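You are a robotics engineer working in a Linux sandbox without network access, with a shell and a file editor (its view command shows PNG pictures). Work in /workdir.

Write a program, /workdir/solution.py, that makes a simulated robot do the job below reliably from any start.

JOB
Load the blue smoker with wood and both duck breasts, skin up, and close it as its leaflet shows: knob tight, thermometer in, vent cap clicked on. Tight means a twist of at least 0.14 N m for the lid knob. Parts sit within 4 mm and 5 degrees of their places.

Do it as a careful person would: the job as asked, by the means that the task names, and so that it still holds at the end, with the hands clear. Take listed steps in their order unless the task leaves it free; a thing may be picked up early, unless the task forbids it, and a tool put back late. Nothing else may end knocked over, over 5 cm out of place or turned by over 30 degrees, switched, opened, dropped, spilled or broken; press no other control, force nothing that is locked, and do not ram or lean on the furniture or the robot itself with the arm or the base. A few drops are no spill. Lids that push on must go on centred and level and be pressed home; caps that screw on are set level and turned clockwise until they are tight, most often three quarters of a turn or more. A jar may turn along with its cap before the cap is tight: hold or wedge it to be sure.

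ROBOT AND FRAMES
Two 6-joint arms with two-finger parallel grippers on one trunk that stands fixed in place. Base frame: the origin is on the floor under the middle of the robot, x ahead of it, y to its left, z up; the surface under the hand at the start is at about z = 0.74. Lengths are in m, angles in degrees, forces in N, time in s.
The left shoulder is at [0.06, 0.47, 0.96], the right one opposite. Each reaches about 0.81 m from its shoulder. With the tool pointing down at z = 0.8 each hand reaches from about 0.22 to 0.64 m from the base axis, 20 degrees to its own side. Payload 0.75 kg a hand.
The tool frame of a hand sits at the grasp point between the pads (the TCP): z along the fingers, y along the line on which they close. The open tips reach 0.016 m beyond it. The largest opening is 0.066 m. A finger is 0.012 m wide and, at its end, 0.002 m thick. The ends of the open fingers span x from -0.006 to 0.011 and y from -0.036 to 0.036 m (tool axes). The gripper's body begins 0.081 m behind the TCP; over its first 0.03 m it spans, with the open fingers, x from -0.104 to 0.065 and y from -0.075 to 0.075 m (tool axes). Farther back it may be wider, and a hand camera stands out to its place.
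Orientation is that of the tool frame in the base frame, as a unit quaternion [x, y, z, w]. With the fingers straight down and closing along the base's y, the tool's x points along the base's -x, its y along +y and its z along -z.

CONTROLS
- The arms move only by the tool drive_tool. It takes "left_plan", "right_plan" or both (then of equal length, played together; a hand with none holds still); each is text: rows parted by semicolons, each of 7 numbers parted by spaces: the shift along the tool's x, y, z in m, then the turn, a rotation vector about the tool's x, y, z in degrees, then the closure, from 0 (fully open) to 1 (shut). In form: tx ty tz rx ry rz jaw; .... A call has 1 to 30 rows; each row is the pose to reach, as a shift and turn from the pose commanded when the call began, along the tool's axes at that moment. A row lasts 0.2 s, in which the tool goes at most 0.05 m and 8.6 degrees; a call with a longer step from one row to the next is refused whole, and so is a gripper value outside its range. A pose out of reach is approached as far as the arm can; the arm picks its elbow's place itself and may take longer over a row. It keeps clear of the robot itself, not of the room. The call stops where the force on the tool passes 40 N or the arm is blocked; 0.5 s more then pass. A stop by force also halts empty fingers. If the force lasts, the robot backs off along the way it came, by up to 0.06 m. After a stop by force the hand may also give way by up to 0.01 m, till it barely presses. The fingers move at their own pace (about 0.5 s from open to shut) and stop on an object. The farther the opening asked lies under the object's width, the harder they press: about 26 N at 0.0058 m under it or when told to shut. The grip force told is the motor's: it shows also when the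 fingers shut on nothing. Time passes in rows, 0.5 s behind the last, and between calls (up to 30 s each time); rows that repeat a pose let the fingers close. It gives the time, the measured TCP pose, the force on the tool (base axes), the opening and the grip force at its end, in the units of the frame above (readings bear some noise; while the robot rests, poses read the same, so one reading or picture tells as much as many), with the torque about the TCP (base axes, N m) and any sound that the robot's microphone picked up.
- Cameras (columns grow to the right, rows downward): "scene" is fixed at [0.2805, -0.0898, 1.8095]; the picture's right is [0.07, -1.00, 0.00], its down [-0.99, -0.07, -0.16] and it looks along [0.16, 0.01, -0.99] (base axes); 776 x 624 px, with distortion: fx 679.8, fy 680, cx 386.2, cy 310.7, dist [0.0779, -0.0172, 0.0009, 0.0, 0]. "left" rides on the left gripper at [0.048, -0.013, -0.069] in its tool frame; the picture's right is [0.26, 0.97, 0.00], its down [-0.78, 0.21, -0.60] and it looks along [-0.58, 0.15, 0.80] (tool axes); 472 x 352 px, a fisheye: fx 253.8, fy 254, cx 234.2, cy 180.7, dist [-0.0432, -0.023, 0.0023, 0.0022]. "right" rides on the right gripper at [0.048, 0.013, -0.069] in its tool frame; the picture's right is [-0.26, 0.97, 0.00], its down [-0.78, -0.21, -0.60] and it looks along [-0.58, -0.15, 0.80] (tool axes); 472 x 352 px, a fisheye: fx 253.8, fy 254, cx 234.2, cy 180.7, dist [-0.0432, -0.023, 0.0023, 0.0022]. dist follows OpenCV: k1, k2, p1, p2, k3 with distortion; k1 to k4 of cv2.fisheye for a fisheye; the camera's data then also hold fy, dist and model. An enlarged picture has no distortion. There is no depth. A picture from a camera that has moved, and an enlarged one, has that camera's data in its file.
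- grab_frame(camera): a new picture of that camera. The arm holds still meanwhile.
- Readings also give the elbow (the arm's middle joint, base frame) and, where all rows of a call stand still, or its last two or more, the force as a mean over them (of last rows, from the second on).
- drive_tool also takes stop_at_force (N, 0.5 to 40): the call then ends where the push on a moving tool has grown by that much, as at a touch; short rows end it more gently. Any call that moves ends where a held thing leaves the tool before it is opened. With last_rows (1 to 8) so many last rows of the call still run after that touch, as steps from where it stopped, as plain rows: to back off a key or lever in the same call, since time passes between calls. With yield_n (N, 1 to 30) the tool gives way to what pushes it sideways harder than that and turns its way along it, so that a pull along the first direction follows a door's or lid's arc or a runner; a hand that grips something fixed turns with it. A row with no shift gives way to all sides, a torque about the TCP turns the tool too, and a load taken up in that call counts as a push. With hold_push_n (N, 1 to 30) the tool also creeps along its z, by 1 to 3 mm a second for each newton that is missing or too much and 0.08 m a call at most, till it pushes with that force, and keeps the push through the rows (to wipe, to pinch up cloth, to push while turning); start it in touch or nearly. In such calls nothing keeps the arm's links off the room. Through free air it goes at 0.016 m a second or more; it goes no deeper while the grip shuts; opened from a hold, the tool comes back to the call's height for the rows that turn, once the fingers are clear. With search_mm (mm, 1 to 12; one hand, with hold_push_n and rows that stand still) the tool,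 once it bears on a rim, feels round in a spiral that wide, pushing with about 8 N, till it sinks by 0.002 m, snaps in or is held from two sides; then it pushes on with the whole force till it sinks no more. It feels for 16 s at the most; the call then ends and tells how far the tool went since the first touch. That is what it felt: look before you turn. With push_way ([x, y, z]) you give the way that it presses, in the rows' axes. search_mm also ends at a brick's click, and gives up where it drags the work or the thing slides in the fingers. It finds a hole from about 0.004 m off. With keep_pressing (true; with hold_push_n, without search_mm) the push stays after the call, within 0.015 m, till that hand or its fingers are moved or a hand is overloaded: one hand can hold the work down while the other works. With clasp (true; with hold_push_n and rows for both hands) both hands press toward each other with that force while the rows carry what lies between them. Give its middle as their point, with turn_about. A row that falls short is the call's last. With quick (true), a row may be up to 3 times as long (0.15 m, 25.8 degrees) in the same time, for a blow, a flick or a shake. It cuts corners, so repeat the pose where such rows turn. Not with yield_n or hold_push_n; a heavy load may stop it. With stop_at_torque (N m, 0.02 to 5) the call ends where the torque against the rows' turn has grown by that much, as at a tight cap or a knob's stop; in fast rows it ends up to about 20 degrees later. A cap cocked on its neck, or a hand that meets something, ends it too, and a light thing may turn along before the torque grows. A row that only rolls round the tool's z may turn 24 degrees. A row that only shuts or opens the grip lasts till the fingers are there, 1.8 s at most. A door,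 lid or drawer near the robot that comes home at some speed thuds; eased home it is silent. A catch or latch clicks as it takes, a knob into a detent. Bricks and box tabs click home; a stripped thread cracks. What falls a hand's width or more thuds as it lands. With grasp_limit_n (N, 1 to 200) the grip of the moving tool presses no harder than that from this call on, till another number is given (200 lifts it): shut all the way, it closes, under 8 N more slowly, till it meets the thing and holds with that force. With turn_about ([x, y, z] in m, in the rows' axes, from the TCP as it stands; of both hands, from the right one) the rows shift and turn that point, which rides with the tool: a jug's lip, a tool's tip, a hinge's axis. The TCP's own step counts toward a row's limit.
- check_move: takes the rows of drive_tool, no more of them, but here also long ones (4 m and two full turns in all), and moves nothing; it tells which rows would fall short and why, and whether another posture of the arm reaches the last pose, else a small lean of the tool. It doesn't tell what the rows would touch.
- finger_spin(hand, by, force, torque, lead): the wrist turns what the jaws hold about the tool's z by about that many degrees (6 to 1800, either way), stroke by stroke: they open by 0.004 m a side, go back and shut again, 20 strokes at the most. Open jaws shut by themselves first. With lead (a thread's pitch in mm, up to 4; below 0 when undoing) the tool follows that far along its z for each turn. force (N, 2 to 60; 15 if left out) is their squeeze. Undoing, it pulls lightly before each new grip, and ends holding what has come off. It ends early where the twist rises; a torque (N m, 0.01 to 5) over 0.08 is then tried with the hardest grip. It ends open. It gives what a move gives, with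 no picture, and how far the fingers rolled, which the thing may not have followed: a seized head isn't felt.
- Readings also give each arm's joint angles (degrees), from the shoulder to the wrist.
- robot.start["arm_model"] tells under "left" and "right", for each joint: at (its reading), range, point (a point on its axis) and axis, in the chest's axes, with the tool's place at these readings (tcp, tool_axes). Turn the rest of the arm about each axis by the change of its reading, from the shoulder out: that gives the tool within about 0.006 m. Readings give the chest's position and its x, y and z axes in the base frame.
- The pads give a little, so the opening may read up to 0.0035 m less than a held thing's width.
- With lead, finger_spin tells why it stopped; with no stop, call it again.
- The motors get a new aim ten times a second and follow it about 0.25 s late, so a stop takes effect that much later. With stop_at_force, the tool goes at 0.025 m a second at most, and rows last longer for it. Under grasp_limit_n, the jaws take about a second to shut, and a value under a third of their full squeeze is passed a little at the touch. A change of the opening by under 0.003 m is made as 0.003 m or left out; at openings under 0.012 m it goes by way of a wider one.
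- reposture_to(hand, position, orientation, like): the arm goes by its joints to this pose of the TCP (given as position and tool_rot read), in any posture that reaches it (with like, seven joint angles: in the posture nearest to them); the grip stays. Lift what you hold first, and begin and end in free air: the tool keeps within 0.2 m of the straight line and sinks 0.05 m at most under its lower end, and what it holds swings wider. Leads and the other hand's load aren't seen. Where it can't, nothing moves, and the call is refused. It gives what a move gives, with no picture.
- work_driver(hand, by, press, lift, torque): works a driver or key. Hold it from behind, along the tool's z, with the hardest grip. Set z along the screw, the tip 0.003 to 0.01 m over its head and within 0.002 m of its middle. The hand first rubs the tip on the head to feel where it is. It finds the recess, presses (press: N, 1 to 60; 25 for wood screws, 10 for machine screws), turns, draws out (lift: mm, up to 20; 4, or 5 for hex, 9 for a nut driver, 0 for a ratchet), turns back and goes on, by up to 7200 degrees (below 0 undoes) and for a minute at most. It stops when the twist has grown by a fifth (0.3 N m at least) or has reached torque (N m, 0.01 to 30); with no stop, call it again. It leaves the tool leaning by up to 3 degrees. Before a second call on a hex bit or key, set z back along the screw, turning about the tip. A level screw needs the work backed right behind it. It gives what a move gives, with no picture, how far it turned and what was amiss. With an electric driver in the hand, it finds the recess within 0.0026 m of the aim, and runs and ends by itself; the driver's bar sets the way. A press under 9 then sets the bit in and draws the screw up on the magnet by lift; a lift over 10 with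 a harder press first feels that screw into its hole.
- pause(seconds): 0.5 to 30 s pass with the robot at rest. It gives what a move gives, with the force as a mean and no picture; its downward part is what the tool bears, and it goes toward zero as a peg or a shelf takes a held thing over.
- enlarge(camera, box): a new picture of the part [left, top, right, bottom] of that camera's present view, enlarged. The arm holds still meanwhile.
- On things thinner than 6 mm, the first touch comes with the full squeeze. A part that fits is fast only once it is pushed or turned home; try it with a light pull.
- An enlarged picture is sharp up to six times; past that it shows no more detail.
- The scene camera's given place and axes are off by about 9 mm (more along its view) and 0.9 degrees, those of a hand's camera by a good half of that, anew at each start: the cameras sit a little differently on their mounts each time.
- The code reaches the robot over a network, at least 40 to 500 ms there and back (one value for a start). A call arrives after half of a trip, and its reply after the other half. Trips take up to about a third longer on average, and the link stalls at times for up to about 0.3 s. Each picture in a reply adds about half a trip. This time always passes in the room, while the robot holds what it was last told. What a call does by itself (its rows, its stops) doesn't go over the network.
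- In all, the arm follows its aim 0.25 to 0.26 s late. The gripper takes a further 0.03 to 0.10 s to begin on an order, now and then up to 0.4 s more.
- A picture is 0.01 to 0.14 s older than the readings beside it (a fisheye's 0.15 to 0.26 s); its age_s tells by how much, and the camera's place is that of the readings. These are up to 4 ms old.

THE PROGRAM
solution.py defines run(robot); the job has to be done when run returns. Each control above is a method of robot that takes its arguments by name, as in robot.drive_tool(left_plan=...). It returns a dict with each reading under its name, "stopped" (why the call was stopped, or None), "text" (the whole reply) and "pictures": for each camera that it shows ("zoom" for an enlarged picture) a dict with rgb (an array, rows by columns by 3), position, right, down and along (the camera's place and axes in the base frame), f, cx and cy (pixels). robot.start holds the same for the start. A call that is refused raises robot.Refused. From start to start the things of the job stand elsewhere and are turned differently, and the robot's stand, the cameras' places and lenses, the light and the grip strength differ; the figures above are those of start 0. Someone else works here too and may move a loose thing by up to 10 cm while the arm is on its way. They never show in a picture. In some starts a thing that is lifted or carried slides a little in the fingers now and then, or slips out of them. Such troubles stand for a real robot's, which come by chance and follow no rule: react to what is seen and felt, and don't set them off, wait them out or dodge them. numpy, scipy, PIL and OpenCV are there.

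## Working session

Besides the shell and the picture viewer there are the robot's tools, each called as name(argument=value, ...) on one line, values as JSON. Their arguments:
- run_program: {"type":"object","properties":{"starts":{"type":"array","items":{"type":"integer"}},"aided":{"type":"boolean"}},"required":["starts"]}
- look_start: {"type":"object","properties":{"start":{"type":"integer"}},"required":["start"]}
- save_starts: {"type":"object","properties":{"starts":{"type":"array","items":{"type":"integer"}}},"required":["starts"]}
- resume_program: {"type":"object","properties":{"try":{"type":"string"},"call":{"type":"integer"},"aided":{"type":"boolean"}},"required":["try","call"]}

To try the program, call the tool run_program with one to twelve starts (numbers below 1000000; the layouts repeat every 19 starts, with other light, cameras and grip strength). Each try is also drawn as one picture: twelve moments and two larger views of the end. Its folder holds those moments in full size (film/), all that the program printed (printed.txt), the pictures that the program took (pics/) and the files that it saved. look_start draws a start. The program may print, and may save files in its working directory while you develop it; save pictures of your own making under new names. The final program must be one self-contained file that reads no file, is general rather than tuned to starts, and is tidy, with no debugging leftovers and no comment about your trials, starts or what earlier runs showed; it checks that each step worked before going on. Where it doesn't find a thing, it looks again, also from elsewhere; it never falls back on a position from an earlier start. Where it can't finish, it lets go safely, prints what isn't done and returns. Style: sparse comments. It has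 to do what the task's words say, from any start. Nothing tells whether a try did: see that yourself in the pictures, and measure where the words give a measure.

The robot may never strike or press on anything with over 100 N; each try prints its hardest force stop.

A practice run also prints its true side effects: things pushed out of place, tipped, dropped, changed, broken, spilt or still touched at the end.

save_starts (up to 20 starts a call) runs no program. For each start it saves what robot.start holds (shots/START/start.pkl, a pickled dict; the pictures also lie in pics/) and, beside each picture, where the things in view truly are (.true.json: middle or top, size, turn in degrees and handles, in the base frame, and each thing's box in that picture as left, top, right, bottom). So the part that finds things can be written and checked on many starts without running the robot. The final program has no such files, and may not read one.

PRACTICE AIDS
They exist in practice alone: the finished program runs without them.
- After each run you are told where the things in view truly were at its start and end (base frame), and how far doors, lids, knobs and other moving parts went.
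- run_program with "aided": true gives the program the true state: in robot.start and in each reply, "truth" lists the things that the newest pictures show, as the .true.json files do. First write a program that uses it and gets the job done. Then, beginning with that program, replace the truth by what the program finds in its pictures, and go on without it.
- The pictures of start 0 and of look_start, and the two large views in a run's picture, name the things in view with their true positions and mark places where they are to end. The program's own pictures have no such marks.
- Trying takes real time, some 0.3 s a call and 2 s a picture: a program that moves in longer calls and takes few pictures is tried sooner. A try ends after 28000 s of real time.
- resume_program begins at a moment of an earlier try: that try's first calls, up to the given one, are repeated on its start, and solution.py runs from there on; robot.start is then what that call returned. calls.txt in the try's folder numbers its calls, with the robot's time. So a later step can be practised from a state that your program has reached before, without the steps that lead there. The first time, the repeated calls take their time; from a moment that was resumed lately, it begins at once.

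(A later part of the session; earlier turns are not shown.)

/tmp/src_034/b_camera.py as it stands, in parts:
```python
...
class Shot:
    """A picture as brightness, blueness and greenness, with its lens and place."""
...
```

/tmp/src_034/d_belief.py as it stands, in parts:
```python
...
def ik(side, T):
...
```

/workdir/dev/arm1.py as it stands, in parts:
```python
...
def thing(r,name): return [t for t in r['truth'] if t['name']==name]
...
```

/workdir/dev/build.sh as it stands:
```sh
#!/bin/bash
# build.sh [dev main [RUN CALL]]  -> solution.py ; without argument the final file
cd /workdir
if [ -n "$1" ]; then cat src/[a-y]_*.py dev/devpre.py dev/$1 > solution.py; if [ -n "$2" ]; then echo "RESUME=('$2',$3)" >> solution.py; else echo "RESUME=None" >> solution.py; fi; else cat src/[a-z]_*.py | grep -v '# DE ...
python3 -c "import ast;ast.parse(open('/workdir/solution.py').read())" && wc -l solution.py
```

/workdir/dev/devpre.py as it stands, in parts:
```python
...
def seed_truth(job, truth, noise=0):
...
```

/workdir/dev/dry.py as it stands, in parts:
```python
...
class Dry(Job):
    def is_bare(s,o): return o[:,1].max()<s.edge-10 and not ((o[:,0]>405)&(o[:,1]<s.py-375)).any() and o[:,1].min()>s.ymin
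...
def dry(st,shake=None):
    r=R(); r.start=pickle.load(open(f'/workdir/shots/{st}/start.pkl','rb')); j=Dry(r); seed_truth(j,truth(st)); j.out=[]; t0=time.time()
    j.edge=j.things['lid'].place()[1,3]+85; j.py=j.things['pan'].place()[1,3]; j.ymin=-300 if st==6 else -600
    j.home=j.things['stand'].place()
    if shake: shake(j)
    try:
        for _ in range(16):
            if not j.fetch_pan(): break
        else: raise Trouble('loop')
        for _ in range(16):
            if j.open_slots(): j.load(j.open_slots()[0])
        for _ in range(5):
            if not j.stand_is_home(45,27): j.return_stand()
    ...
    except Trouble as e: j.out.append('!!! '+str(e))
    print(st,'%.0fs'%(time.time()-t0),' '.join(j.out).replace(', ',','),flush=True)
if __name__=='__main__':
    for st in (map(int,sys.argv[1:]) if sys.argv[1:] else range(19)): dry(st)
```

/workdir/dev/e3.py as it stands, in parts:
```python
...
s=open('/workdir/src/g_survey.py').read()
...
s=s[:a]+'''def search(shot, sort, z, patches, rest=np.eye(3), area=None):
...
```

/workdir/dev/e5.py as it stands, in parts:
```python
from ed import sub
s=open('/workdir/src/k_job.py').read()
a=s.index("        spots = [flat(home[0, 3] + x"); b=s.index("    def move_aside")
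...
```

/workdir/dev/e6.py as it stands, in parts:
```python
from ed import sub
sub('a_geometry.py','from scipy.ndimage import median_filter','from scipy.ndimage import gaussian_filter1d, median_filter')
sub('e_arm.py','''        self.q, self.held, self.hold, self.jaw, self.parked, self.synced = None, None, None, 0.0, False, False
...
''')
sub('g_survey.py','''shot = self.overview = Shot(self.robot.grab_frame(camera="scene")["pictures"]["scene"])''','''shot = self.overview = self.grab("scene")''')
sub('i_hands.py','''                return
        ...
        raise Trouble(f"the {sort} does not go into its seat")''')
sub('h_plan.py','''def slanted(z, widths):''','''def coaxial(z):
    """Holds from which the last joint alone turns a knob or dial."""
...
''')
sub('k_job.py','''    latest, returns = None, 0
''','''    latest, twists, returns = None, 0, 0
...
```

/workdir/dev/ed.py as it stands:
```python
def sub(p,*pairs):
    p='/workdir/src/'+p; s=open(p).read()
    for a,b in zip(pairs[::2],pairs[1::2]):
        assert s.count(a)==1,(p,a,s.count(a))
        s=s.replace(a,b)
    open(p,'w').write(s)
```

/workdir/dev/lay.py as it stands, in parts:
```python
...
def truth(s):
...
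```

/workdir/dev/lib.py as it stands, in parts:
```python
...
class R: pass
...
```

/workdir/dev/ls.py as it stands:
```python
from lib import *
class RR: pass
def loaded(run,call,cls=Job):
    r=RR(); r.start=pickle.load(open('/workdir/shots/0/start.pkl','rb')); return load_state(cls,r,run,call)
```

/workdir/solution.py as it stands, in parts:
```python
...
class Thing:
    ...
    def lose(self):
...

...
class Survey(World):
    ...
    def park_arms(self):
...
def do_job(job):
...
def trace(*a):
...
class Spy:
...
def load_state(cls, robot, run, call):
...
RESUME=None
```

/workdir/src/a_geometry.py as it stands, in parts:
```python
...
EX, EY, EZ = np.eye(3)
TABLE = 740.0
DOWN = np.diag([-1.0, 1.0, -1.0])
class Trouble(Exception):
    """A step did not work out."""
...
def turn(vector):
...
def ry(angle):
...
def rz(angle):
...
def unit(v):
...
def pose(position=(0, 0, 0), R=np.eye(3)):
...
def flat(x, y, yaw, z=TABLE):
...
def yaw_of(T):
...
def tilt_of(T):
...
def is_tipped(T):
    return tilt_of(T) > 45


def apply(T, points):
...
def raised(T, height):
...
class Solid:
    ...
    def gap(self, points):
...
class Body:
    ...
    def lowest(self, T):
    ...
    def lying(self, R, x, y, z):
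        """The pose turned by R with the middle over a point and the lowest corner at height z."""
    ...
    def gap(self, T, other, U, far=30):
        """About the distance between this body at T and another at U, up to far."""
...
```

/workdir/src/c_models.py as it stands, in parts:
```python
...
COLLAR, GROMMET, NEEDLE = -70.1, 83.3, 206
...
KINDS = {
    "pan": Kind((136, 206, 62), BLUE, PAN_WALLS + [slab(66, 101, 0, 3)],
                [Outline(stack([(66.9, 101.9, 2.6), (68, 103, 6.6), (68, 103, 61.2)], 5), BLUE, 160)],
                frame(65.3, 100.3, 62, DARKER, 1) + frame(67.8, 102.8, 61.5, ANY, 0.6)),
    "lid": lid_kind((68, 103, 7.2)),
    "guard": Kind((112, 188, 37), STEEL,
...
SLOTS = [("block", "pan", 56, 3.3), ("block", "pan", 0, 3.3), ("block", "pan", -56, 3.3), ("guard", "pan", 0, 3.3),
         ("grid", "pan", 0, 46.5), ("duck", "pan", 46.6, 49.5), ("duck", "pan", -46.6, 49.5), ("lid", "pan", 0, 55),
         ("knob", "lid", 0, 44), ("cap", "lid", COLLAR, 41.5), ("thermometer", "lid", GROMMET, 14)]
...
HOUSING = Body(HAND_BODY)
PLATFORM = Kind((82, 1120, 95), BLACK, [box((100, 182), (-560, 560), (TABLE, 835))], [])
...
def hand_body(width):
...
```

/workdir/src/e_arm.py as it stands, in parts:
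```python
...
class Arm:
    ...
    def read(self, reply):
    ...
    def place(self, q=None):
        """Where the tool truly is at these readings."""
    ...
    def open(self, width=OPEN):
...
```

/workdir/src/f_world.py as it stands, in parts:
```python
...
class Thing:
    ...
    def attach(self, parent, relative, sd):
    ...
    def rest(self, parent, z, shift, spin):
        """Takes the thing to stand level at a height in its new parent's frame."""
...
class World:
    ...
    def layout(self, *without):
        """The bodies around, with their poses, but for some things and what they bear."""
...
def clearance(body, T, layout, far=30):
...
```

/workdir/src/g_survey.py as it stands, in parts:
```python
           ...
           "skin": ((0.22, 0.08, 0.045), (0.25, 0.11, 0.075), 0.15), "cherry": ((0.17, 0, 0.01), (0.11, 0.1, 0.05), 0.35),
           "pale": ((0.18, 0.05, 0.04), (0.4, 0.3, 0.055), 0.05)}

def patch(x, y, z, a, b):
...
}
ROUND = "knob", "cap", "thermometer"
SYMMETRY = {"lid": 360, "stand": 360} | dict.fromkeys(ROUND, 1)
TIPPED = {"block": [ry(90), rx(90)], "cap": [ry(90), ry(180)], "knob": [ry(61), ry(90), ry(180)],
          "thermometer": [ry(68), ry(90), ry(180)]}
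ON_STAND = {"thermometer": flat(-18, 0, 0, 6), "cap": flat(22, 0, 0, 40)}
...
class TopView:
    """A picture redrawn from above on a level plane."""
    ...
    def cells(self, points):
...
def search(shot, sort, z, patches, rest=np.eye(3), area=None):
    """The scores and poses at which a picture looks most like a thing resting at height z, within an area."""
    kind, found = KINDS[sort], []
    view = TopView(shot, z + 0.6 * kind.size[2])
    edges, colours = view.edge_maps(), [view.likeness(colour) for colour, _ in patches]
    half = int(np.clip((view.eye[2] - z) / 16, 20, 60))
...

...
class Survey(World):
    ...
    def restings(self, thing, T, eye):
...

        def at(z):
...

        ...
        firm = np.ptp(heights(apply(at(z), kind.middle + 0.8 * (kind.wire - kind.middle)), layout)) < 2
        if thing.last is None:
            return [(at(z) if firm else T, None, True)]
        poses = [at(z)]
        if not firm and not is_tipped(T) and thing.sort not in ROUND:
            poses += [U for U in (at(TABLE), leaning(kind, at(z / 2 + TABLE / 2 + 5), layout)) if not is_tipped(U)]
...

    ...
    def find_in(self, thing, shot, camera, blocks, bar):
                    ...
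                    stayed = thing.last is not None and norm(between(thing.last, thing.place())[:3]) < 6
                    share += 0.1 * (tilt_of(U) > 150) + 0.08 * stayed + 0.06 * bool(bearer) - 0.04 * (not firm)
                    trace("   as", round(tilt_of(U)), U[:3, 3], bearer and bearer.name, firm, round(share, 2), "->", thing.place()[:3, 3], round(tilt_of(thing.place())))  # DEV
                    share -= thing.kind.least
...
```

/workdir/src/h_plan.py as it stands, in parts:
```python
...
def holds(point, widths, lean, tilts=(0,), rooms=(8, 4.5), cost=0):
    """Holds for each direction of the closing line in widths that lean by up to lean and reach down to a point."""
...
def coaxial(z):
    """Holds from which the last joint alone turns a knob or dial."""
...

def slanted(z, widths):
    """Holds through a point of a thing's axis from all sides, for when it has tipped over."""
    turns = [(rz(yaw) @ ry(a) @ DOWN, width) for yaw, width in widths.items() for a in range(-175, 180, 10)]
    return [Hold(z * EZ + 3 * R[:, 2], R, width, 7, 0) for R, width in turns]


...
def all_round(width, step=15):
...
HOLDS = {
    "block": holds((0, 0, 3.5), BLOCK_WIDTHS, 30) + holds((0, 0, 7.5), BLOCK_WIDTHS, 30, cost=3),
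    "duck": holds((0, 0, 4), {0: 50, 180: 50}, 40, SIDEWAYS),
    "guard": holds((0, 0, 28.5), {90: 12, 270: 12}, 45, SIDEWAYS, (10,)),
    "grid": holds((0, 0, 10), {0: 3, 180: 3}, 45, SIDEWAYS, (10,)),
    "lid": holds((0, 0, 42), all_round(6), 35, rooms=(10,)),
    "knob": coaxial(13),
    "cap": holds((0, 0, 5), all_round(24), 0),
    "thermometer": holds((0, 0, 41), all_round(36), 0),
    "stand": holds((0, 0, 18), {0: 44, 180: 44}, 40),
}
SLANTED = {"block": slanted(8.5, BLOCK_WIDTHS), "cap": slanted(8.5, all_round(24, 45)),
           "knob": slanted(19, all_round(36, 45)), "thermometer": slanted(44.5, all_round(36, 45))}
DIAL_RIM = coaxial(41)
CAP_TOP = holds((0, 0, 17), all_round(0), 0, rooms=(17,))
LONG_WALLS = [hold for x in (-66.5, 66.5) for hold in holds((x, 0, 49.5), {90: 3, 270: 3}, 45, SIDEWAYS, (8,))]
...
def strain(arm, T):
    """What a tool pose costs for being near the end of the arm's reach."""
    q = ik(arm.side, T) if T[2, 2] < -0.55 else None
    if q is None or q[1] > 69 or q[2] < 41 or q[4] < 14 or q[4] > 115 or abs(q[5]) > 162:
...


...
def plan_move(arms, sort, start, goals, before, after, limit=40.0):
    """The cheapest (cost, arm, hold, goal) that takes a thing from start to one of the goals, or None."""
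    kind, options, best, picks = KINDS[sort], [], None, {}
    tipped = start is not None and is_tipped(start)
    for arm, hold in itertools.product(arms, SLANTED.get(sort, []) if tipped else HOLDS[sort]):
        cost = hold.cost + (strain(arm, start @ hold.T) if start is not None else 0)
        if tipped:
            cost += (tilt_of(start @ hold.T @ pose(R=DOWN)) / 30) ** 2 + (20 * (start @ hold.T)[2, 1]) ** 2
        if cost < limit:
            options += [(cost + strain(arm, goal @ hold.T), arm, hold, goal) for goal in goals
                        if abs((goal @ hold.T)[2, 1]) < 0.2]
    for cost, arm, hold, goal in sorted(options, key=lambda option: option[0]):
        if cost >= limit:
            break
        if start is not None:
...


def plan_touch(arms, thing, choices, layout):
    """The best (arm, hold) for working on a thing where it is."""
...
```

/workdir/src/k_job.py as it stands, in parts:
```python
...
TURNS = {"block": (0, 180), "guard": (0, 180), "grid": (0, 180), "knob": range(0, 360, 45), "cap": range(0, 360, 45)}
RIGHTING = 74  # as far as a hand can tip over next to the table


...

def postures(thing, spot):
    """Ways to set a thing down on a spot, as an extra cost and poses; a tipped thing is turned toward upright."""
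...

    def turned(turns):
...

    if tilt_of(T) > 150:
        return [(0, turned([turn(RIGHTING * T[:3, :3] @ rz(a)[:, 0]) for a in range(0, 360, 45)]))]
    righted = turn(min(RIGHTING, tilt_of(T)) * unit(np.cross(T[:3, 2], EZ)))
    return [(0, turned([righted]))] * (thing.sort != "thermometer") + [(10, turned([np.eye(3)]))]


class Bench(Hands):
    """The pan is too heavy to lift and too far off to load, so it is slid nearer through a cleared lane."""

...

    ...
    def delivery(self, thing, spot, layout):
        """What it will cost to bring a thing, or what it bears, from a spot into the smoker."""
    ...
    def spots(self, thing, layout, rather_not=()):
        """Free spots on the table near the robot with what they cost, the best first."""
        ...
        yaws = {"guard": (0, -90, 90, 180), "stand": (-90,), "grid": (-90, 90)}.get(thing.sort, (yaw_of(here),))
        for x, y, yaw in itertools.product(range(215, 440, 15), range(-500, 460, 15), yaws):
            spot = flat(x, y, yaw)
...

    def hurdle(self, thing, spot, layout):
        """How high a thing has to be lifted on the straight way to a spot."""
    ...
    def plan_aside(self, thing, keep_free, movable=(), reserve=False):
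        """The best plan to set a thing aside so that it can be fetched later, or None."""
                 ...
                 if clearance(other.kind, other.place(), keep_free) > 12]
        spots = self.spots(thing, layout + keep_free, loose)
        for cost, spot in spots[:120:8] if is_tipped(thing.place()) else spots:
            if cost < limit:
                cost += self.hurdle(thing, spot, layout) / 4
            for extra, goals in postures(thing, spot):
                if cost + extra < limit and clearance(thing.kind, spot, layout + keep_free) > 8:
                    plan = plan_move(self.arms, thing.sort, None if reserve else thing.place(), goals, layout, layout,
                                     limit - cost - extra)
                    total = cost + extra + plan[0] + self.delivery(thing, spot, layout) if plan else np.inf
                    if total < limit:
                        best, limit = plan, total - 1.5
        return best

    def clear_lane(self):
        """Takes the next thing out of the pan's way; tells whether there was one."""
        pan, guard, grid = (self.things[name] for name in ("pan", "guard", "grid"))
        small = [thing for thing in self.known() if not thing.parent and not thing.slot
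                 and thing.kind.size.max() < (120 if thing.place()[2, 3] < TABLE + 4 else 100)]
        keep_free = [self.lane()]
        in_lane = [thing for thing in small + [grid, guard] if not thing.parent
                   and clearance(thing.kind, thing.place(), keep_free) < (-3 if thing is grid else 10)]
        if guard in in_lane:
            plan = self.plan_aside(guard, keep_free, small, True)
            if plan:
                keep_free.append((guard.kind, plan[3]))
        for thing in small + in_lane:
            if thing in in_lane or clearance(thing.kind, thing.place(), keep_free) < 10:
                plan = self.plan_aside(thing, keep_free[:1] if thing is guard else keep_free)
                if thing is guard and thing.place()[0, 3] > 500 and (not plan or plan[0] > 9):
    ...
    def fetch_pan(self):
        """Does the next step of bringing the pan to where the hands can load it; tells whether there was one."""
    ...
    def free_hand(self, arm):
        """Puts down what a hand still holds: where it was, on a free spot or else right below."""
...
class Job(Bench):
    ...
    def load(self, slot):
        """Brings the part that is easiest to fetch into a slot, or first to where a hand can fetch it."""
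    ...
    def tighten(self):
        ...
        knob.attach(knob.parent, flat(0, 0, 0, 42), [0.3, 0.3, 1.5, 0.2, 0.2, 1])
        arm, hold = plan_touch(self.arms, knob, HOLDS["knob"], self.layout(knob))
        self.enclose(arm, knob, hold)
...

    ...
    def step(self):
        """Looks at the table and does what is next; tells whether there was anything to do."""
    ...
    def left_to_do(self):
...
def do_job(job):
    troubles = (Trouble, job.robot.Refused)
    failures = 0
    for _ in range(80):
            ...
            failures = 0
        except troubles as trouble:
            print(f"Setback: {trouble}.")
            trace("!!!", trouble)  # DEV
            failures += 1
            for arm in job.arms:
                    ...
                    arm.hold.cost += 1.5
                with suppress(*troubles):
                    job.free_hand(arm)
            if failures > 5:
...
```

```bash
cd /workdir/dev && python3 - <<'EOF'
from ed import sub
sub('h_plan.py','''    "knob": coaxial(13),
    "cap": holds((0, 0, 5), all_round(24), 0),
    "thermometer": holds((0, 0, 41), all_round(36), 0),
''','''    "knob": coaxial(13) + holds((0, 0, 13), all_round(36, 30), 25, cost=4),
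    "cap": holds((0, 0, 5), all_round(24), 0) + holds((0, 0, 5), all_round(24, 30), 25, cost=4),
    "thermometer": holds((0, 0, 41), all_round(36), 0) + holds((0, 0, 41), all_round(36, 30), 25, cost=4),
''','DIAL_RIM = coaxial(41)\n','KNOB_RIM, DIAL_RIM = coaxial(13), coaxial(41)\n')
sub('k_job.py','plan_touch(self.arms, knob, HOLDS["knob"], self.layout(knob))','plan_touch(self.arms, knob, KNOB_RIM, self.layout(knob))')
EOF
cat > mc.py <<'EOF'
# Monte Carlo of the planner with one thing moved by 50..100 mm at a random step
from dry import *
import copy
class MC(Dry):
    n=0
    def event(s,t):
        s.n+=1
        if s.n!=s.when: return
        rng=s.rng
        if t.parent: t=t.parent
        if t.slot or (t.sort=='pan' and any(o.slot for o in s.things.values())): s.when+=1; return
        T=t.place(); lay=s.layout(t)
        for _ in range(300):
            d=rz(rng.uniform(0,360))[:2,0]*rng.uniform(50,100); U=flat(*(T[:2,3]+d),yaw_of(T)+rng.normal(0,3))
            o=apply(U,t.kind.wire)
            if U[0,3]<max(T[0,3]+20,500 if t.kind.size.max()<120 else 620) and U[0,3]<625 and o[:,0].min()>190 and s.is_bare(o) and clearance(t.kind,U,lay)>10 and clearance(t.kind,raised(U,-5),lay)>10:
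                t.attach(None,U,[1]*6); s.out.append(f'**{t.name}>({U[0,3]:.0f},{U[1,3]:.0f})**'); raise Trouble('moved')
        s.when+=1
    def set_aside(s,t,plan,via=()): s.event(t); super().set_aside(t,plan)
    def drag(s,t,ch,goal): s.event(t); super().drag(t,ch,goal)
    def grasp(s,arm,t,hold): s.event(t); super().grasp(arm,t,hold)
    def survey(s): pass
    def inspect(s): pass
    def tighten(s): s.tight=True; plan_touch(s.arms,s.things['knob'],KNOB_RIM,s.layout(s.things['knob']))
    def snap(s): s.snapped=True; plan_touch(s.arms,s.things['cap'],CAP_TOP,s.layout(s.things['cap']))
def save_state(*a): pass
import lib; lib.save_state=save_state
def mc(seed,verbose=False):
    rng=np.random.default_rng(seed); st=seed%19
    r=R(); r.start=pickle.load(open(f'/workdir/shots/{st}/start.pkl','rb')); j=MC(r); seed_truth(j,truth(st)); j.out=[]; t0=time.time()
    j.edge=j.things['lid'].place()[1,3]+85; j.py=j.things['pan'].place()[1,3]; j.ymin=-300 if st==6 else -600
    j.rng=rng; j.when=int(rng.choice([1,2,3,4,5,6,7,8,1,2,3,4,9,10,11,12,13,14,15,16,17]))
    for a in j.arms: a.calibrated=True
    j.things['stand'].origin=1; j.home=j.things['stand'].place(); res='loop'
    for _ in range(45):
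        try:
            if not j.step(): res='ok' if not j.left_to_do() else 'left %s'%j.left_to_do(); break
        except Trouble as e:
            if str(e)!='moved': res='!!! '+str(e); break
            if j.out[-1].startswith('**stand') and not any(o.startswith('stand>') for o in j.out): j.home=j.things['stand'].place()
    print(seed,st,'%.0fs'%(time.time()-t0),res,len(j.out),' '.join(j.out if verbose or res!='ok' else [o for o in j.out if '**' in o]).replace(', ',','),flush=True)
    return j
if __name__=='__main__':
    for seed in range(int(sys.argv[1]),int(sys.argv[2])): mc(seed)
EOF
timeout 550 python3 mc.py 0 4
```

```text
0 0 8s ok 20 **lid>(586,81)**
1 1 20s ok 21 **block 1>(443,15)**
2 2 13s ok 20 **lid>(607,202)**
3 3 12s ok 19 **lid>(580,202)**
```

```bash
cd /workdir/dev && (OMP_NUM_THREADS=1 nohup python3 mc.py 4 130 > mc1.txt 2>&1 &) ; (OMP_NUM_THREADS=1 nohup python3 mc.py 130 260 > mc2.txt 2>&1 &) ; python3 - <<'EOF'
from lib import *
fs=sorted(glob.glob(f'/workdir/runs/037_start108/shot*.pkl'))
for f in fs[::-1]:
    D=pickle.load(open(f,'rb'))
    if 'dist' in D['lens'] and D['lens'].get('model')!='fisheye':
        s=Shot(D['lens']); s.T=D['T']; v=TopView(s,760); T=D['state']['duck 1'][1]
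        for nm,P in (('duck 1',patch(0,0,24,30,8)),):
            c=np.rint(v.cells(apply(T,P))).astype(int); print(v.tones[c[:,0],c[:,1]])
        print([t for t in D['truth'] if 'breast' in t['name']])
        T=D['state']['cap'][1]; c=np.rint(v.cells(apply(T,patch(0,0,17,4,4)))).astype(int); print(v.tones[c[:,0],c[:,1]].mean(0))
        break
EOF
```

```text
[[-0.15 -0.17 -0.3 ]
 [-0.18 -0.2  -0.34]
 [-0.12 -0.12 -0.25]
 [-0.17 -0.18 -0.34]
 [-0.17 -0.19 -0.34]
 [-0.14 -0.16 -0.29]
 [-0.14 -0.14 -0.28]
 [-0.08 -0.09 -0.26]
 [-0.02 -0.02 -0.18]]
[{'name': 'cured duck breast', 'centre': [0.313, 0.152, 0.753], 'size': [0.112, 0.05, 0.026], 'yaw': -85.0, 'tilt': 180, 'foot_top_z': [0.74, 0.766]}, {'name': 'cured duck breast', 'centre': [0.343, -0.006, 0.803], 'size': [0.112, 0.05, 0.026], 'yaw': -90.0, 'tilt': 0, 'foot_top_z': [0.79, 0.816]}]
[-0.07 -0.41 -0.39]
```

```bash
cd /workdir/dev && python3 - <<'EOF'
from ed import sub
sub('g_survey.py','''           "pale": ((0.18, 0.05, 0.04), (0.4, 0.3, 0.055), 0.05)}''','''           "pale": ((0.18, 0.05, 0.04), (0.4, 0.3, 0.055), 0.05), "flesh": ((-0.1, -0.15, -0.28), (0.3, 0.18, 0.12), 0.05)}''',
'''ROUND = "knob", "cap", "thermometer"
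''','''FLESH_UP = [("flesh", patch(0, 0, 2, 30, 8))]
ROUND = "knob", "cap", "thermometer"
''',
'''          "thermometer": [ry(68), ry(90), ry(180)]}''','''          "thermometer": [ry(68), ry(90), ry(180)], "duck": [ry(180)]}''',
'''    kind, found = KINDS[sort], []
    view = TopView(''','''    kind, found = KINDS[sort], []
    patches = FLESH_UP if sort == "duck" and rest[2, 2] < 0 else patches
    view = TopView(''',
'''        if thing.last is None:
            return [(at(z) if firm else T, None, True)]
        poses = [at(z)]
''','''        if thing.last is None:
            return [(at(z) if firm else T, None, True)]
        poses = [at(z)] * (thing.sort != "thermometer" or is_tipped(T))  # it cannot stand on its stem
''',
'''                    share += 0.1 * (tilt_of(U) > 150) + 0.08 * stayed + 0.06 * bool(bearer) - 0.04 * (not firm)
''','''                    unmarked = tilt_of(U) > 150 and thing.sort in ROUND
                    share += 0.1 * unmarked + 0.08 * stayed + 0.06 * bool(bearer) - 0.04 * (not firm)
''')
sub('h_plan.py','''for a in range(-175, 180, 10)]''','''for a in range(-175, 180, step)]''','def slanted(z, widths):','def slanted(z, widths, step=10):',
'''           "knob": slanted(19, all_round(36, 45)), "thermometer": slanted(44.5, all_round(36, 45))}''',
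'''           "knob": slanted(19, all_round(36, 45)), "thermometer": slanted(44.5, all_round(36, 45)),
           "duck": slanted(12, {0: 50, 180: 50}, 5)}''',
'if T[2, 2] < -0.55 else None','if T[2, 2] < -0.33 else None',
'''    tipped = start is not None and is_tipped(start)
    for arm, hold in itertools.product(arms, SLANTED.get(sort, []) if tipped else HOLDS[sort]):
        cost = hold.cost + (strain(arm, start @ hold.T) if start is not None else 0)
        if tipped:
            cost += (tilt_of(start @ hold.T @ pose(R=DOWN)) / 30) ** 2 + (20 * (start @ hold.T)[2, 1]) ** 2
        if cost < limit:
            options += [(cost + strain(arm, goal @ hold.T), arm, hold, goal) for goal in goals
                        if abs((goal @ hold.T)[2, 1]) < 0.2]
''','''    tipped = start is not None and is_tipped(start)

    def effort(arm, T):
        return strain(arm, T) + tipped * ((tilt_of(T @ pose(R=DOWN)) / 30) ** 2 + (20 * T[2, 1]) ** 2)

    for arm, hold in itertools.product(arms, SLANTED.get(sort, []) if tipped else HOLDS[sort]):
        cost = hold.cost + (effort(arm, start @ hold.T) if start is not None else 0)
        if cost < limit:
            options += [(cost + effort(arm, goal @ hold.T), arm, hold, goal) for goal in goals
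                        if abs((goal @ hold.T)[2, 1]) < 0.2]
''')
sub('k_job.py','''RIGHTING = 74  # as far as a hand can tip over next to the table
''','''RIGHTING, FLIPPING = 74, 115  # as far as a hand can tip over next to the table, or with a breast on end
''',
'''    if tilt_of(T) > 150:
        return [(0, turned([turn(RIGHTING * T[:3, :3] @ rz(a)[:, 0]) for a in range(0, 360, 45)]))]
    righted = turn(min(RIGHTING, tilt_of(T)) * unit(np.cross(T[:3, 2], EZ)))
    return [(0, turned([righted]))] * (thing.sort != "thermometer") + [(10, turned([np.eye(3)]))]
''','''    if thing.sort == "duck":
        rightings = [turn(angle * T[:3, 1]) for angle in (-FLIPPING, FLIPPING)]
    elif tilt_of(T) > 150:
        rightings = [turn(RIGHTING * T[:3, :3] @ rz(a)[:, 0]) for a in range(0, 360, 45)]
    else:
        rightings = [turn(min(RIGHTING, tilt_of(T)) * unit(np.cross(T[:3, 2], EZ)))] * (thing.sort != "thermometer")
    return [(0, turned(rightings)), (18, turned([np.eye(3)]))]
''')
EOF
cat > t23.py <<'EOF'
from ls import *
import time
def show_plan(p,t):
    if not p: print('no plan'); return
    c,arm,h,g=p; T=t.place()@h.T; G=g@h.T
    print('cost %.1f'%c,arm.name,'lean %.0f -> %.0f'%(tilt_of(T@pose(R=DOWN)),tilt_of(G@pose(R=DOWN))),'goal',g[:3,3],'tilt %.0f'%tilt_of(g),ik(arm.side,T).round(),ik(arm.side,G).round())
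def last(run): return int(sorted(glob.glob(f'/workdir/runs/{run}/state*'))[-1][-7:-4])
if __name__=='__main__':
    j=loaded('037_start111',last('037_start111')); t0=time.time(); j.set_aside=lambda t,p:(print(t.name),show_plan(p,t)); j.fetch_pan(); print(time.time()-t0)
    j=loaded('037_start108',last('037_start108')); d=j.things['duck 1']
    for x,y,yaw in [(310,151,-85),(330,250,-60),(460,200,-100),(470,0,0),(300,-200,30),(240,300,-90)]:
        d.attach(None,d.kind.lying(rz(yaw)@ry(180),x,y,TABLE),[1]*6); t0=time.time(); show_plan(j.plan_aside(d,[]),d); print(x,y,'%.1fs'%(time.time()-t0))
    j=loaded('037_start110',last('037_start110')); d=j.things['thermometer']
    for x,y,z,tilt in [(344,-248,740,180),(344,-248,740,90),(300,-15,835,180),(450,100,740,180)]:
        d.attach(None,d.kind.lying(rz(20)@ry(tilt),x,y,z),[1]*6); t0=time.time(); show_plan(j.plan_aside(d,[]),d); print(x,y,'%.1fs'%(time.time()-t0))
    j.grasp=lambda a,t,h: setattr(j,'g',(a,h)); j.put=lambda a,b,g: show_plan((0,a,j.g[1],b.place()@g),d)
    j.set_aside=lambda t,p:(print('aside',t.name),show_plan(p,t))
    for yaw in range(0,360,60):
      for tilt in (90,68):
        d.slot=None; d.attach(None,d.kind.lying(rz(yaw)@ry(tilt),344,-248,740),[1]*6); t0=time.time(); j.load(SLOTS[-1]); print(yaw,tilt,'%.1fs'%(time.time()-t0))
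EOF
timeout 570 python3 t23.py
```

```text
knob
cost 4.4 left lean 10 -> 10 goal [230. 265. 740.] tilt 0 [-64.  32. 104. -12.  49. 124.] [-45.  17. 134. -12.  37. 145.]
3.8447794914245605
no plan
310 151 1.7s
no plan
330 250 1.0s
cost 10.9 left lean 45 -> 70 goal [270.65 268.87 789.85] tilt 65 [-48.  64.  53.  34.  94.  44.] [-19.  46. 103. -37.  95. 161.]
460 200 0.6s
cost 4.4 right lean 20 -> 20 goal [ 425. -140.  765.] tilt 180 [ 54.  63.  45. -18.  62.  61.] [ 35.  38.  96.  27.  38. -75.]
470 0 1.0s
cost 0.1 right lean 5 -> 5 goal [ 305. -215.  765.] tilt 180 [ 47.  28. 113.   2.  44.  16.] [ 45.  27. 115.   2.  43.  14.]
300 -200 1.1s
no plan
240 300 1.2s
cost 3.1 right lean 35 -> 39 goal [ 337.2  -270.09  771.16] tilt 106 [ 57.  29. 126. -64.  39. 138.] [ 21.  27. 130.  77.  38.  36.]
344 -248 1.4s
cost 0.1 right lean 5 -> 5 goal [ 315.45 -285.8   758.  ] tilt 90 [ 38.  25. 118.  -3.  33.  20.] [ 39.  22. 124.   6.  31. -46.]
344 -248 0.7s
cost 6.1 left lean 35 -> 39 goal [265.63  69.45 771.16] tilt 106 [-74.  31.  94.  43.  39. 101.] [-51.  41.  96. -48.  57. 126.]
300 -15 3.9s
cost 3.9 left lean 25 -> 49 goal [328.67  93.61 771.75] tilt 106 [-53.  48.  79.  32.  50.  87.] [-42.  53.  77. -42.  82. 137.]
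450 100 3.6s
cost 0.0 right lean 35 -> 55 goal [381.83 -62.41 809.22] tilt 0 [  28.   44.   87.   16.   81. -159.] [ 36.  28. 109.  88.  42.  55.]
0 90 0.1s
cost 0.0 right lean 23 -> 45 goal [381.83 -62.41 809.22] tilt 0 [30. 38. 96. 12. 67. 23.] [ 68.  43.  72. -46.  77. 114.]
0 68 0.1s
aside thermometer
cost 0.1 right lean 5 -> 5 goal [ 321.9  -297.69  758.  ] tilt 90 [ 38.  25. 118.   3.  33. -25.] [ 36.  22. 123.   4.  30. -28.]
60 90 0.8s
aside thermometer
cost 0.1 right lean 3 -> 3 goal [ 322.85 -296.04  741.85] tilt 68 [ 40.  28. 111.  -2.  44. -19.] [ 37.  25. 117.  -2.  41. -21.]
60 68 0.9s
aside thermometer
cost 0.1 right lean 5 -> 5 goal [ 363.1  -297.69  758.  ] tilt 90 [ 38.  24. 118.   8.  37. -88.] [ 34.  23. 121.   8.  36. -93.]
120 90 0.7s
cost 0.0 right lean 13 -> 55 goal [381.83 -62.41 809.22] tilt 0 [ 47.  27. 115. -18.  44. 121.] [ 36.  28. 109.  88.  42.  55.]
120 68 0.1s
cost 0.0 right lean 35 -> 55 goal [381.83 -62.41 809.22] tilt 0 [ 57.  22. 139. -93.  29. 145.] [ 36.  28. 109.  88.  42.  55.]
180 90 0.1s
cost 0.0 right lean 33 -> 35 goal [381.83 -62.41 809.22] tilt 0 [ 55.  21. 138. -89.  27. 139.] [ 41.  26. 100.  45.  38.  99.]
180 68 0.0s
cost 0.0 right lean 45 -> 45 goal [381.83 -62.41 809.22] tilt 0 [ 20.  26. 149. 137.  41.   5.] [  36.   52.   55.   41.   93. -119.]
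240 90 0.1s
cost 0.0 right lean 43 -> 25 goal [381.83 -62.41 809.22] tilt 0 [ 22.  24. 148. 136.  37.   8.] [ 56.  26.  96. -18.  37.  38.]
240 68 0.1s
cost 0.0 right lean 25 -> 65 goal [381.83 -62.41 809.22] tilt 0 [  21.   27.  118.   36.   45. -127.] [ 47.  26. 125. 160.  37.  10.]
300 90 0.1s
cost 0.0 right lean 13 -> 55 goal [381.83 -62.41 809.22] tilt 0 [  28.   25.  119.   21.   39. -109.] [ 36.  28. 109.  88.  42.  55.]
300 68 0.1s
```

```bash
cd /workdir/dev && python3 - <<'EOF'
import re
p='/workdir/src/k_job.py'; s=open(p).read()
a=s.index('def postures('); b=s.index('class Bench(')
s=s[:a]+'''def all_ways(kind, R, spot):
    return [kind.lying(rz(yaw) @ R, *spot[:3, 3]) for yaw in range(0, 360, 30)]


def righted(thing, T, spot):
    """The poses on a spot in which a thing tipped as at T is turned as far toward upright as a hand can."""
    if thing.sort == "duck":
        turns = [angle * T[:3, 1] for angle in (-FLIPPING, FLIPPING)]
    elif tilt_of(T) > 150:
        turns = [RIGHTING * T[:3, :3] @ rz(a)[:, 0] for a in range(0, 360, 45)]
    else:
        turns = [min(RIGHTING, tilt_of(T)) * unit(np.cross(T[:3, 2], EZ))]
    return [U for vector in turns for U in all_ways(thing.kind, turn(vector) @ T[:3, :3], spot)]


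'''+s[b:]
open(p,'w').write(s)
from ed import sub
sub('k_job.py','''        spots = self.spots(thing, layout + keep_free, loose)
        for cost, spot in spots[:120:8] if is_tipped(thing.place()) else spots:
            if cost < limit:
                cost += self.hurdle(thing, spot, layout) / 4
            for extra, goals in postures(thing, spot):
                if cost + extra < limit and clearance(thing.kind, spot, layout + keep_free) > 8:
                    plan = plan_move(self.arms, thing.sort, None if reserve else thing.place(), goals, layout, layout,
                                     limit - cost - extra)
                    total = cost + extra + plan[0] + self.delivery(thing, spot, layout) if plan else np.inf
                    if total < limit:
                        best, limit = plan, total - 1.5
        return best
''','''        spots = self.spots(thing, layout + keep_free, loose)
        if is_tipped(thing.place()):
            return self.plan_righting(thing, [spot for _, spot in spots[:160:8]], layout)
        for cost, spot in spots:
            if cost < limit:
                cost += self.hurdle(thing, spot, layout) / 4
            if cost < limit and clearance(thing.kind, spot, layout + keep_free) > 8:
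                start = None if reserve else thing.place()
                plan = plan_move(self.arms, thing.sort, start, [spot], layout, layout, limit - cost)
                total = cost + plan[0] + self.delivery(thing, spot, layout) if plan else np.inf
                if total < limit:
                    best, limit = plan, total - 1.5
        return best

    def plan_righting(self, thing, spots, layout):
        """A plan that turns a tipped thing toward upright, or else lays it so that this can be done next."""
        def plan(start, goals):
            return plan_move(self.arms, thing.sort, start, goals, layout, layout, 25)

        T = thing.place()
        direct = thing.sort == "thermometer" and tilt_of(T) < 150  # it can only stand in the lid
        grommet = all_ways(thing.kind, np.eye(3), self.bench @ flat(0, GROMMET, 0, 69))
        plans = [plan(T, righted(thing, T, spot)) for spot in spots if not direct]
        for spot in [] if any(plans) else spots[::2]:
            plans.append(plan(T, [U for U in all_ways(thing.kind, T[:3, :3], spot)
                                  if plan(U, grommet if direct else righted(thing, U, spot))]))
        return min(filter(None, plans), key=lambda option: option[0], default=None)
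''')
EOF
cat > t24.py <<'EOF'
from t23 import *
j=loaded('037_start108',last('037_start108')); d=j.things['duck 1']
for x,y,yaw in [(330,260,-60),(460,200,-100),(470,0,0),(300,-210,30),(240,300,-90),(300,140+100,-85)]:
    d.attach(None,d.kind.lying(rz(yaw)@ry(180),x,y,TABLE),[1]*6); print(x,y,yaw,clearance(d.kind,d.place(),j.layout(d)))
    for k in range(3):
        t0=time.time(); p=j.plan_aside(d,[]); print('  %.1fs'%(time.time()-t0),end=' '); show_plan(p,d)
        if not p or tilt_of(p[3])<100: break
        d.attach(None,p[3],[1]*6)
j=loaded('037_start110',last('037_start110')); d=j.things['thermometer']
j.grasp=lambda a,t,h: setattr(j,'g',(a,h)); j.put=lambda a,b,g: show_plan((0,a,j.g[1],b.place()@g),d)
j.set_aside=lambda t,p:(print('aside',t.name,end=' '),show_plan(p,t),t.attach(None,p[3],[1]*6))
for yaw in (60,120):
    d.slot=None; d.attach(None,d.kind.lying(rz(yaw)@ry(90),344,-248,740),[1]*6)
    for k in range(3):
        t0=time.time(); j.load(SLOTS[-1]); print(yaw,'%.1fs'%(time.time()-t0))
        if d.slot: break
EOF
timeout 570 python3 t24.py; cat mc1.txt mc2.txt | grep -v " ok " | cut -c1-600; cat mc1.txt mc2.txt | wc -l
```

```text
330 260 -60 -8.300096372119825
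  8.0s no plan
460 200 -100 21.025806666228632
  1.1s cost 10.1 left lean 45 -> 70 goal [285.65 223.87 789.85] tilt 65 [-48.  64.  53.  34.  94.  44.] [-24.  49.  95. -41.  97. 156.]
470 0 0 18.6612684327483
  7.8s no plan
300 -210 30 30
  8.2s no plan
240 300 -90 30
  7.0s no plan
300 240 -85 10.128016582341274
  7.9s no plan
aside thermometer cost 0.1 right lean 5 -> 5 goal [ 335.  -301.2  758. ] tilt 90 [ 38.  25. 118.   3.  33. -25.] [ 36.  22. 123.   8.  32. -61.]
60 6.4s
cost 0.0 right lean 35 -> 55 goal [381.83 -62.41 809.22] tilt 0 [ 50.  38. 100. -23.  71. 154.] [ 36.  28. 109.  88.  42.  55.]
60 0.0s
aside thermometer cost 0.1 right lean 5 -> 5 goal [ 363.1  -297.69  758.  ] tilt 90 [ 38.  24. 118.   8.  37. -88.] [ 34.  23. 121.   8.  36. -93.]
120 6.6s
cost 0.0 right lean 35 -> 55 goal [381.83 -62.41 809.22] tilt 0 [ 55.  33. 112. -38.  58. 142.] [ 36.  28. 109.  88.  42.  55.]
120 0.1s
16
```

```bash
cd /workdir/dev && cat > t25.py <<'EOF'
from t23 import *
import lib
j=loaded('037_start108',last('037_start108')); d=j.things['duck 1']; lay=[(PLATFORM,np.eye(4))]
for F in (115,105):
  lib.FLIPPING=F
  for x,y in [(260,260),(330,240),(400,150),(300,-200),(400,-200)]:
    o=[]
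    for yaw in range(0,180,30):
        T=d.kind.lying(rz(yaw)@ry(180),x,y,TABLE)
        p=plan_move(j.arms,'duck',T,righted(d,T,flat(x,y,0)),lay,lay,40)
        o.append('%d:%s'%(yaw,'-' if not p else '%.0f(%s%.0f>%.0f)'%(p[0],p[1].name[0],tilt_of(T@p[2].T@pose(R=DOWN)),tilt_of(p[3]@p[2].T@pose(R=DOWN)))))
    print(F,x,y,*o)
T=d.kind.lying(ry(180),330,240,TABLE)
for h in SLANTED['duck']:
    U=T@h.T; L=tilt_of(U@pose(R=DOWN))
    if 39<L<56: print(round(L),U[:3,2],U[:3,0],round(HOUSING.lowest(U)),round(hand_body(64).lowest(U)),hand_body(64).gap(U,d.kind,T,2),strain(j.arms[0],U))
EOF
timeout 570 python3 t25.py
```

```text
115 260 260 0:- 30:- 60:- 90:- 120:- 150:-
115 330 240 0:- 30:8(l45>70) 60:8(l45>70) 90:8(l45>70) 120:- 150:-
115 400 150 0:8(l45>70) 30:8(l45>70) 60:8(l45>70) 90:8(l45>70) 120:- 150:-
115 300 -200 0:- 30:- 60:- 90:- 120:- 150:-
115 400 -200 0:8(r45>70) 30:- 60:- 90:8(r45>70) 120:8(r45>70) 150:8(r45>70)
105 260 260 0:- 30:- 60:- 90:- 120:- 150:-
105 330 240 0:- 30:7(l45>60) 60:7(l45>60) 90:7(l45>60) 120:- 150:-
105 400 150 0:6(l50>55) 30:6(l50>55) 60:6(l50>55) 90:6(l50>55) 120:- 150:-
105 300 -200 0:- 30:- 60:- 90:- 120:7(r45>60) 150:-
105 400 -200 0:6(r45>60) 30:- 60:8(r35>70) 90:6(r45>60) 120:6(r50>55) 150:6(r50>55)
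40 [-0.64  0.   -0.77] [-0.77  0.    0.64] 765 748 2 0.0
45 [-0.71  0.   -0.71] [-0.71  0.    0.71] 752 747 2 0.0
50 [-0.77  0.   -0.64] [-0.64  0.    0.77] 739 739 2 0.0
55 [-0.82  0.   -0.57] [-0.57  0.    0.82] 726 726 2 0.0
55 [ 0.82  0.   -0.57] [-0.57  0.   -0.82] 744 744 2 inf
50 [ 0.77  0.   -0.64] [-0.64  0.   -0.77] 753 747 2 inf
45 [ 0.71  0.   -0.71] [-0.71  0.   -0.71] 762 747 2 inf
40 [ 0.64  0.   -0.77] [-0.77  0.   -0.64] 771 748 2 0.9255666740946159
40 [ 0.64  0.   -0.77] [0.77 0.   0.64] 765 748 2 0.0
45 [ 0.71  0.   -0.71] [0.71 0.   0.71] 752 747 2 0.0
50 [ 0.77  0.   -0.64] [0.64 0.   0.77] 739 739 2 0.0
55 [ 0.82  0.   -0.57] [0.57 0.   0.82] 726 726 2 0.0
55 [-0.82 -0.   -0.57] [ 0.57  0.   -0.82] 744 744 2 1.8078666619768538
50 [-0.77 -0.   -0.64] [ 0.64  0.   -0.77] 753 747 2 1.800241005530669
45 [-0.71 -0.   -0.71] [ 0.71  0.   -0.71] 762 747 2 1.753660722456575
40 [-0.64 -0.   -0.77] [ 0.77  0.   -0.64] 771 748 2 1.6677401725072478
```

```bash
cd /workdir/dev && python3 - <<'EOF'
from ed import sub
sub('k_job.py','''[spot for _, spot in spots[:160:8]], layout)''','''[spot for _, spot in spots[::5]], layout)''',
'''        plans = [plan(T, righted(thing, T, spot)) for spot in spots if not direct]
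        for spot in [] if any(plans) else spots[::2]:
            plans.append(plan(T, [U for U in all_ways(thing.kind, T[:3, :3], spot)
                                  if plan(U, grommet if direct else righted(thing, U, spot))]))
        return min(filter(None, plans), key=lambda option: option[0], default=None)
''','''        plans = [plan(T, righted(thing, T, spot)) for spot in spots[:30] if not direct]
        if any(plans):
            return min(filter(None, plans), key=lambda option: option[0])
        for spot in spots:
            poses = all_ways(thing.kind, T[:3, :3], spot)
            if plan(T, poses):
                best = plan(T, [U for U in poses if plan(U, grommet if direct else righted(thing, U, spot))])
                if best:
                    return best
        return None
''',
'''        for x, y, yaw in itertools.product(range(215, 440, 15), range(-500, 460, 15), yaws):''',
'''        for x, y, yaw in itertools.product(range(215, 500 if is_tipped(here) else 440, 15), range(-500, 460, 15), yaws):''')
EOF
timeout 570 python3 t24.py; cat mc1.txt mc2.txt | grep -v " ok " | cut -c1-600; cat mc1.txt mc2.txt | wc -l
```

```text
330 260 -60 -8.300096372119825
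  2.5s no plan
460 200 -100 21.025806666228632
  1.7s cost 9.0 left lean 45 -> 70 goal [486.97  81.16 789.85] tilt 65 [-48.  64.  53.  34.  94.  44.] [-24.  57.  76. -84.  67. 129.]
470 0 0 18.6612684327483
  4.4s cost 4.4 right lean 20 -> 20 goal [ 470. -155.  765.] tilt 180 [ 54.  63.  45. -18.  62.  61.] [ 43.  40.  91. -23.  36.  60.]
  1.6s cost 8.9 right lean 45 -> 70 goal [ 475.66 -164.81  789.85] tilt 65 [ 51.  40. 106. -88.  33. -52.] [  16.   61.   66.   66.   89. -130.]
300 -210 30 30
  10.3s cost 0.1 right lean 5 -> 5 goal [ 425. -155.  765.] tilt 180 [ 46.  27. 115.   2.  43.  15.] [ 43.  44.  81.  -4.  59. -45.]
  1.9s cost 9.4 right lean 45 -> 70 goal [ 305.   -248.67  789.85] tilt 65 [ 24.  40. 108.  78.  41.  49.] [ 59.  53.  85. -30. 107. 159.]
240 300 -90 30
  2.6s no plan
300 240 -85 10.128016582341274
  1.8s cost 7.7 left lean 45 -> 70 goal [475.72 213.5  789.85] tilt 65 [ -19.   28.  143. -105.   42.  -12.] [ -54.   50.   93.   78.   74. -141.]
aside thermometer cost 0.1 right lean 5 -> 5 goal [ 335.  -301.2  758. ] tilt 90 [ 38.  25. 118.   3.  33. -25.] [ 36.  22. 123.   8.  32. -61.]
60 1.3s
cost 0.0 right lean 35 -> 55 goal [381.83 -62.41 809.22] tilt 0 [ 50.  38. 100. -23.  71. 154.] [ 36.  28. 109.  88.  42.  55.]
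60 0.0s
aside thermometer cost 0.1 right lean 5 -> 5 goal [ 363.1  -297.69  758.  ] tilt 90 [ 38.  24. 118.   8.  37. -88.] [ 34.  23. 121.   8.  36. -93.]
120 1.2s
cost 0.0 right lean 35 -> 55 goal [381.83 -62.41 809.22] tilt 0 [ 55.  33. 112. -38.  58. 142.] [ 36.  28. 109.  88.  42.  55.]
120 0.0s
23
```

```bash
cd /workdir/dev && cat > main_r.py <<'EOF'

def run(robot):
    robot=Spy(robot)
    j=_JOB[0]=load_state(Job,robot,*RESUME)
    for n in LOSE: j.things[n].lose()
    do_job(j); trace('END real',round(time.time()-_T0),'cpu',round(time.process_time()))
EOF
ls ../runs/037_start110/state* | tail -7; ls ../runs/037_start114/state* | tail -6; ./build.sh main_r.py 037_start110 886; echo "LOSE=['thermometer']" >> ../solution.py
```

```text
../runs/037_start110/state830.pkl
../runs/037_start110/state850.pkl
../runs/037_start110/state887.pkl
../runs/037_start110/state897.pkl
../runs/037_start110/state907.pkl
../runs/037_start110/state917.pkl
../runs/037_start110/state927.pkl
../runs/037_start114/state724.pkl
../runs/037_start114/state774.pkl
../runs/037_start114/state782.pkl
../runs/037_start114/state790.pkl
../runs/037_start114/state798.pkl
../runs/037_start114/state815.pkl
2329 solution.py
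```

```bash
cd /workdir/dev && ./build.sh main_r.py 037_start110 887; echo "LOSE=['thermometer']" >> ../solution.py
```

```text
2329 solution.py
```

resume_program(try="037_start110", call=887, aided=true)

```text
start 110: the program crashed; ended at 1316 s after 2 calls; force stops 0; side effects: none; picture: runs/038_start110/film.png
truly, at the start (base frame, m): smoker pan middle [0.599, 0.066, 0.771], turned -82.0 degrees; cherry wood block middle [0.313, -0.303, 0.748], turned 30.0 degrees; cherry wood block middle [0.396, -0.091, 0.748], turned -89.0 degrees; cherry wood block middle [0.353, -0.224, 0.748], turned 93.0 degrees; drip guard middle [0.615, -0.093, 0.758], turned -89.0 degrees; wire smoker grid middle [0.607, -0.252, 0.755], turned -90.0 degrees; cured duck breast middle [0.376, 0.236, 0.761], turned -83.0 degrees; cured duck breast middle [0.398, 0.094, 0.761], turned -79.0 degrees; smoker lid middle [0.596, 0.255, 0.766], turned -89.0 degrees; lid thermometer middle [0.466, -0.065, 0.772], turned -106.0 degrees; lid knob middle [0.368, -0.162, 0.754], turned -32.0 degrees; vent cap middle [0.455, -0.103, 0.788], turned 74.0 degrees; narrow meat board middle [0.387, 0.165, 0.744], turned -81.0 degrees; thermometer stand middle [0.461, -0.082, 0.76], turned -106.0 degrees
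truly, at the end (base frame, m): smoker pan middle [0.302, -0.064, 0.771], turned -90.0 degrees; cherry wood block middle [0.301, -0.063, 0.752], turned 89.0 degrees; cherry wood block middle [0.246, -0.062, 0.752], turned -92.0 degrees; cherry wood block middle [0.357, -0.064, 0.752], turned 90.0 degrees; drip guard middle [0.302, -0.062, 0.762], turned -90.0 degrees; wire smoker grid middle [0.303, -0.063, 0.801], turned -90.0 degrees; cured duck breast middle [0.35, -0.064, 0.803], turned -90.0 degrees; cured duck breast middle [0.254, -0.062, 0.803], turned -91.0 degrees; smoker lid middle [0.302, -0.063, 0.821], turned -91.0 degrees; lid thermometer middle [0.344, -0.248, 0.767], turned 58.0 degrees; lid knob middle [0.302, -0.063, 0.849], turned -124.0 degrees; vent cap middle [0.232, -0.063, 0.844], turned 38.0 degrees
Traceback (most recent call last):
  File "solution.py", line 2328, in run
    do_job(j); trace('END real',round(time.time()-_T0),'cpu',round(time.process_time()))
    ~~~~~~^^^
  File "solution.py", line 2242, in do_job
    if not job.step():
           ~~~~~~~~^^
  File "solution.py", line 2206, in step
    self.survey()
    ~~~~~~~~~~~^^
  File "solution.py", line 1402, in survey
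    self.look_for(thing)
    ~~~~~~~~~~~~~^^^^^^^
  File "solution.py", line 1369, in look_for
    return self.find_in(thing, self.overview, self.scene_camera, ["scene"], bar)
           ~~~~~~~~~~~~^^^^^^^^^^^^^^^^^^^^^^^^^^^^^^^^^^^^^^^^^^^^^^^^^^^^^^^^^
  File "solution.py", line 1340, in find_in
    for U, bearer, firm in self.restings(thing, T, camera()[:3, 3]) if close else []:
                           ~~~~~~~~~~~~~^^^^^^^^^^^^^^^^^^^^^^^^^^^
  File "solution.py", line 1316, in restings
    poses = [at(z)] * (thing.sort != "thermometer" or is_tipped(T))  # it cannot stand on its stem
            ~~~~~~~~^~~~~~~~~~~~~~~~~~~~~~~~~~~~~~~~~~~~~~~~~~~~~~~
TypeError: can't multiply sequence by non-int of type 'numpy.bool'
```

```bash
cd /workdir/dev && python3 - <<'EOF'
from ed import sub
sub('a_geometry.py','    return tilt_of(T) > 45','    return bool(tilt_of(T) > 45)')
sub('k_job.py','''    troubles = (Trouble, job.robot.Refused)
    failures = 0''','''    failures = 0''','''        except troubles as trouble:
''','''        except Exception as trouble:
''','''            trace("!!!", trouble)  # DEV
''','''            trace("!!!", trouble, "" if isinstance(trouble, Trouble) else "BUG " + __import__("traceback").format_exc())  # DEV
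''','''                with suppress(*troubles):
                    job.free_hand(arm)''','''                with suppress(Exception):
                    job.free_hand(arm)''','''    with suppress(*troubles):
        job.park_arms()''','''    with suppress(Exception):
        job.park_arms()''')
EOF
grep -n "\] \* (" ../src/*.py | cut -c1-190; ./build.sh main_r.py 037_start110 887; echo "LOSE=['thermometer']" >> ../solution.py
```

```text
../src/b_camera.py:42:                a, b = (a * gain + 2 * k[2] * a * b + k[3] * (q + 2 * a * a),
../src/b_camera.py:43:                        b * gain + k[2] * (q + 2 * b * b) + 2 * k[3] * a * b)
../src/g_survey.py:234:        poses = [at(z)] * (thing.sort != "thermometer" or is_tipped(T))  # it cannot stand on its stem
../src/k_job.py:381:                + ["tighten the knob"] * (not self.tight) + ["click the cap on"] * (not self.snapped)
../src/k_job.py:382:                + ["put the stand back"] * (self.home is not None and not self.stand_is_home(50, 30)))
2328 solution.py
```

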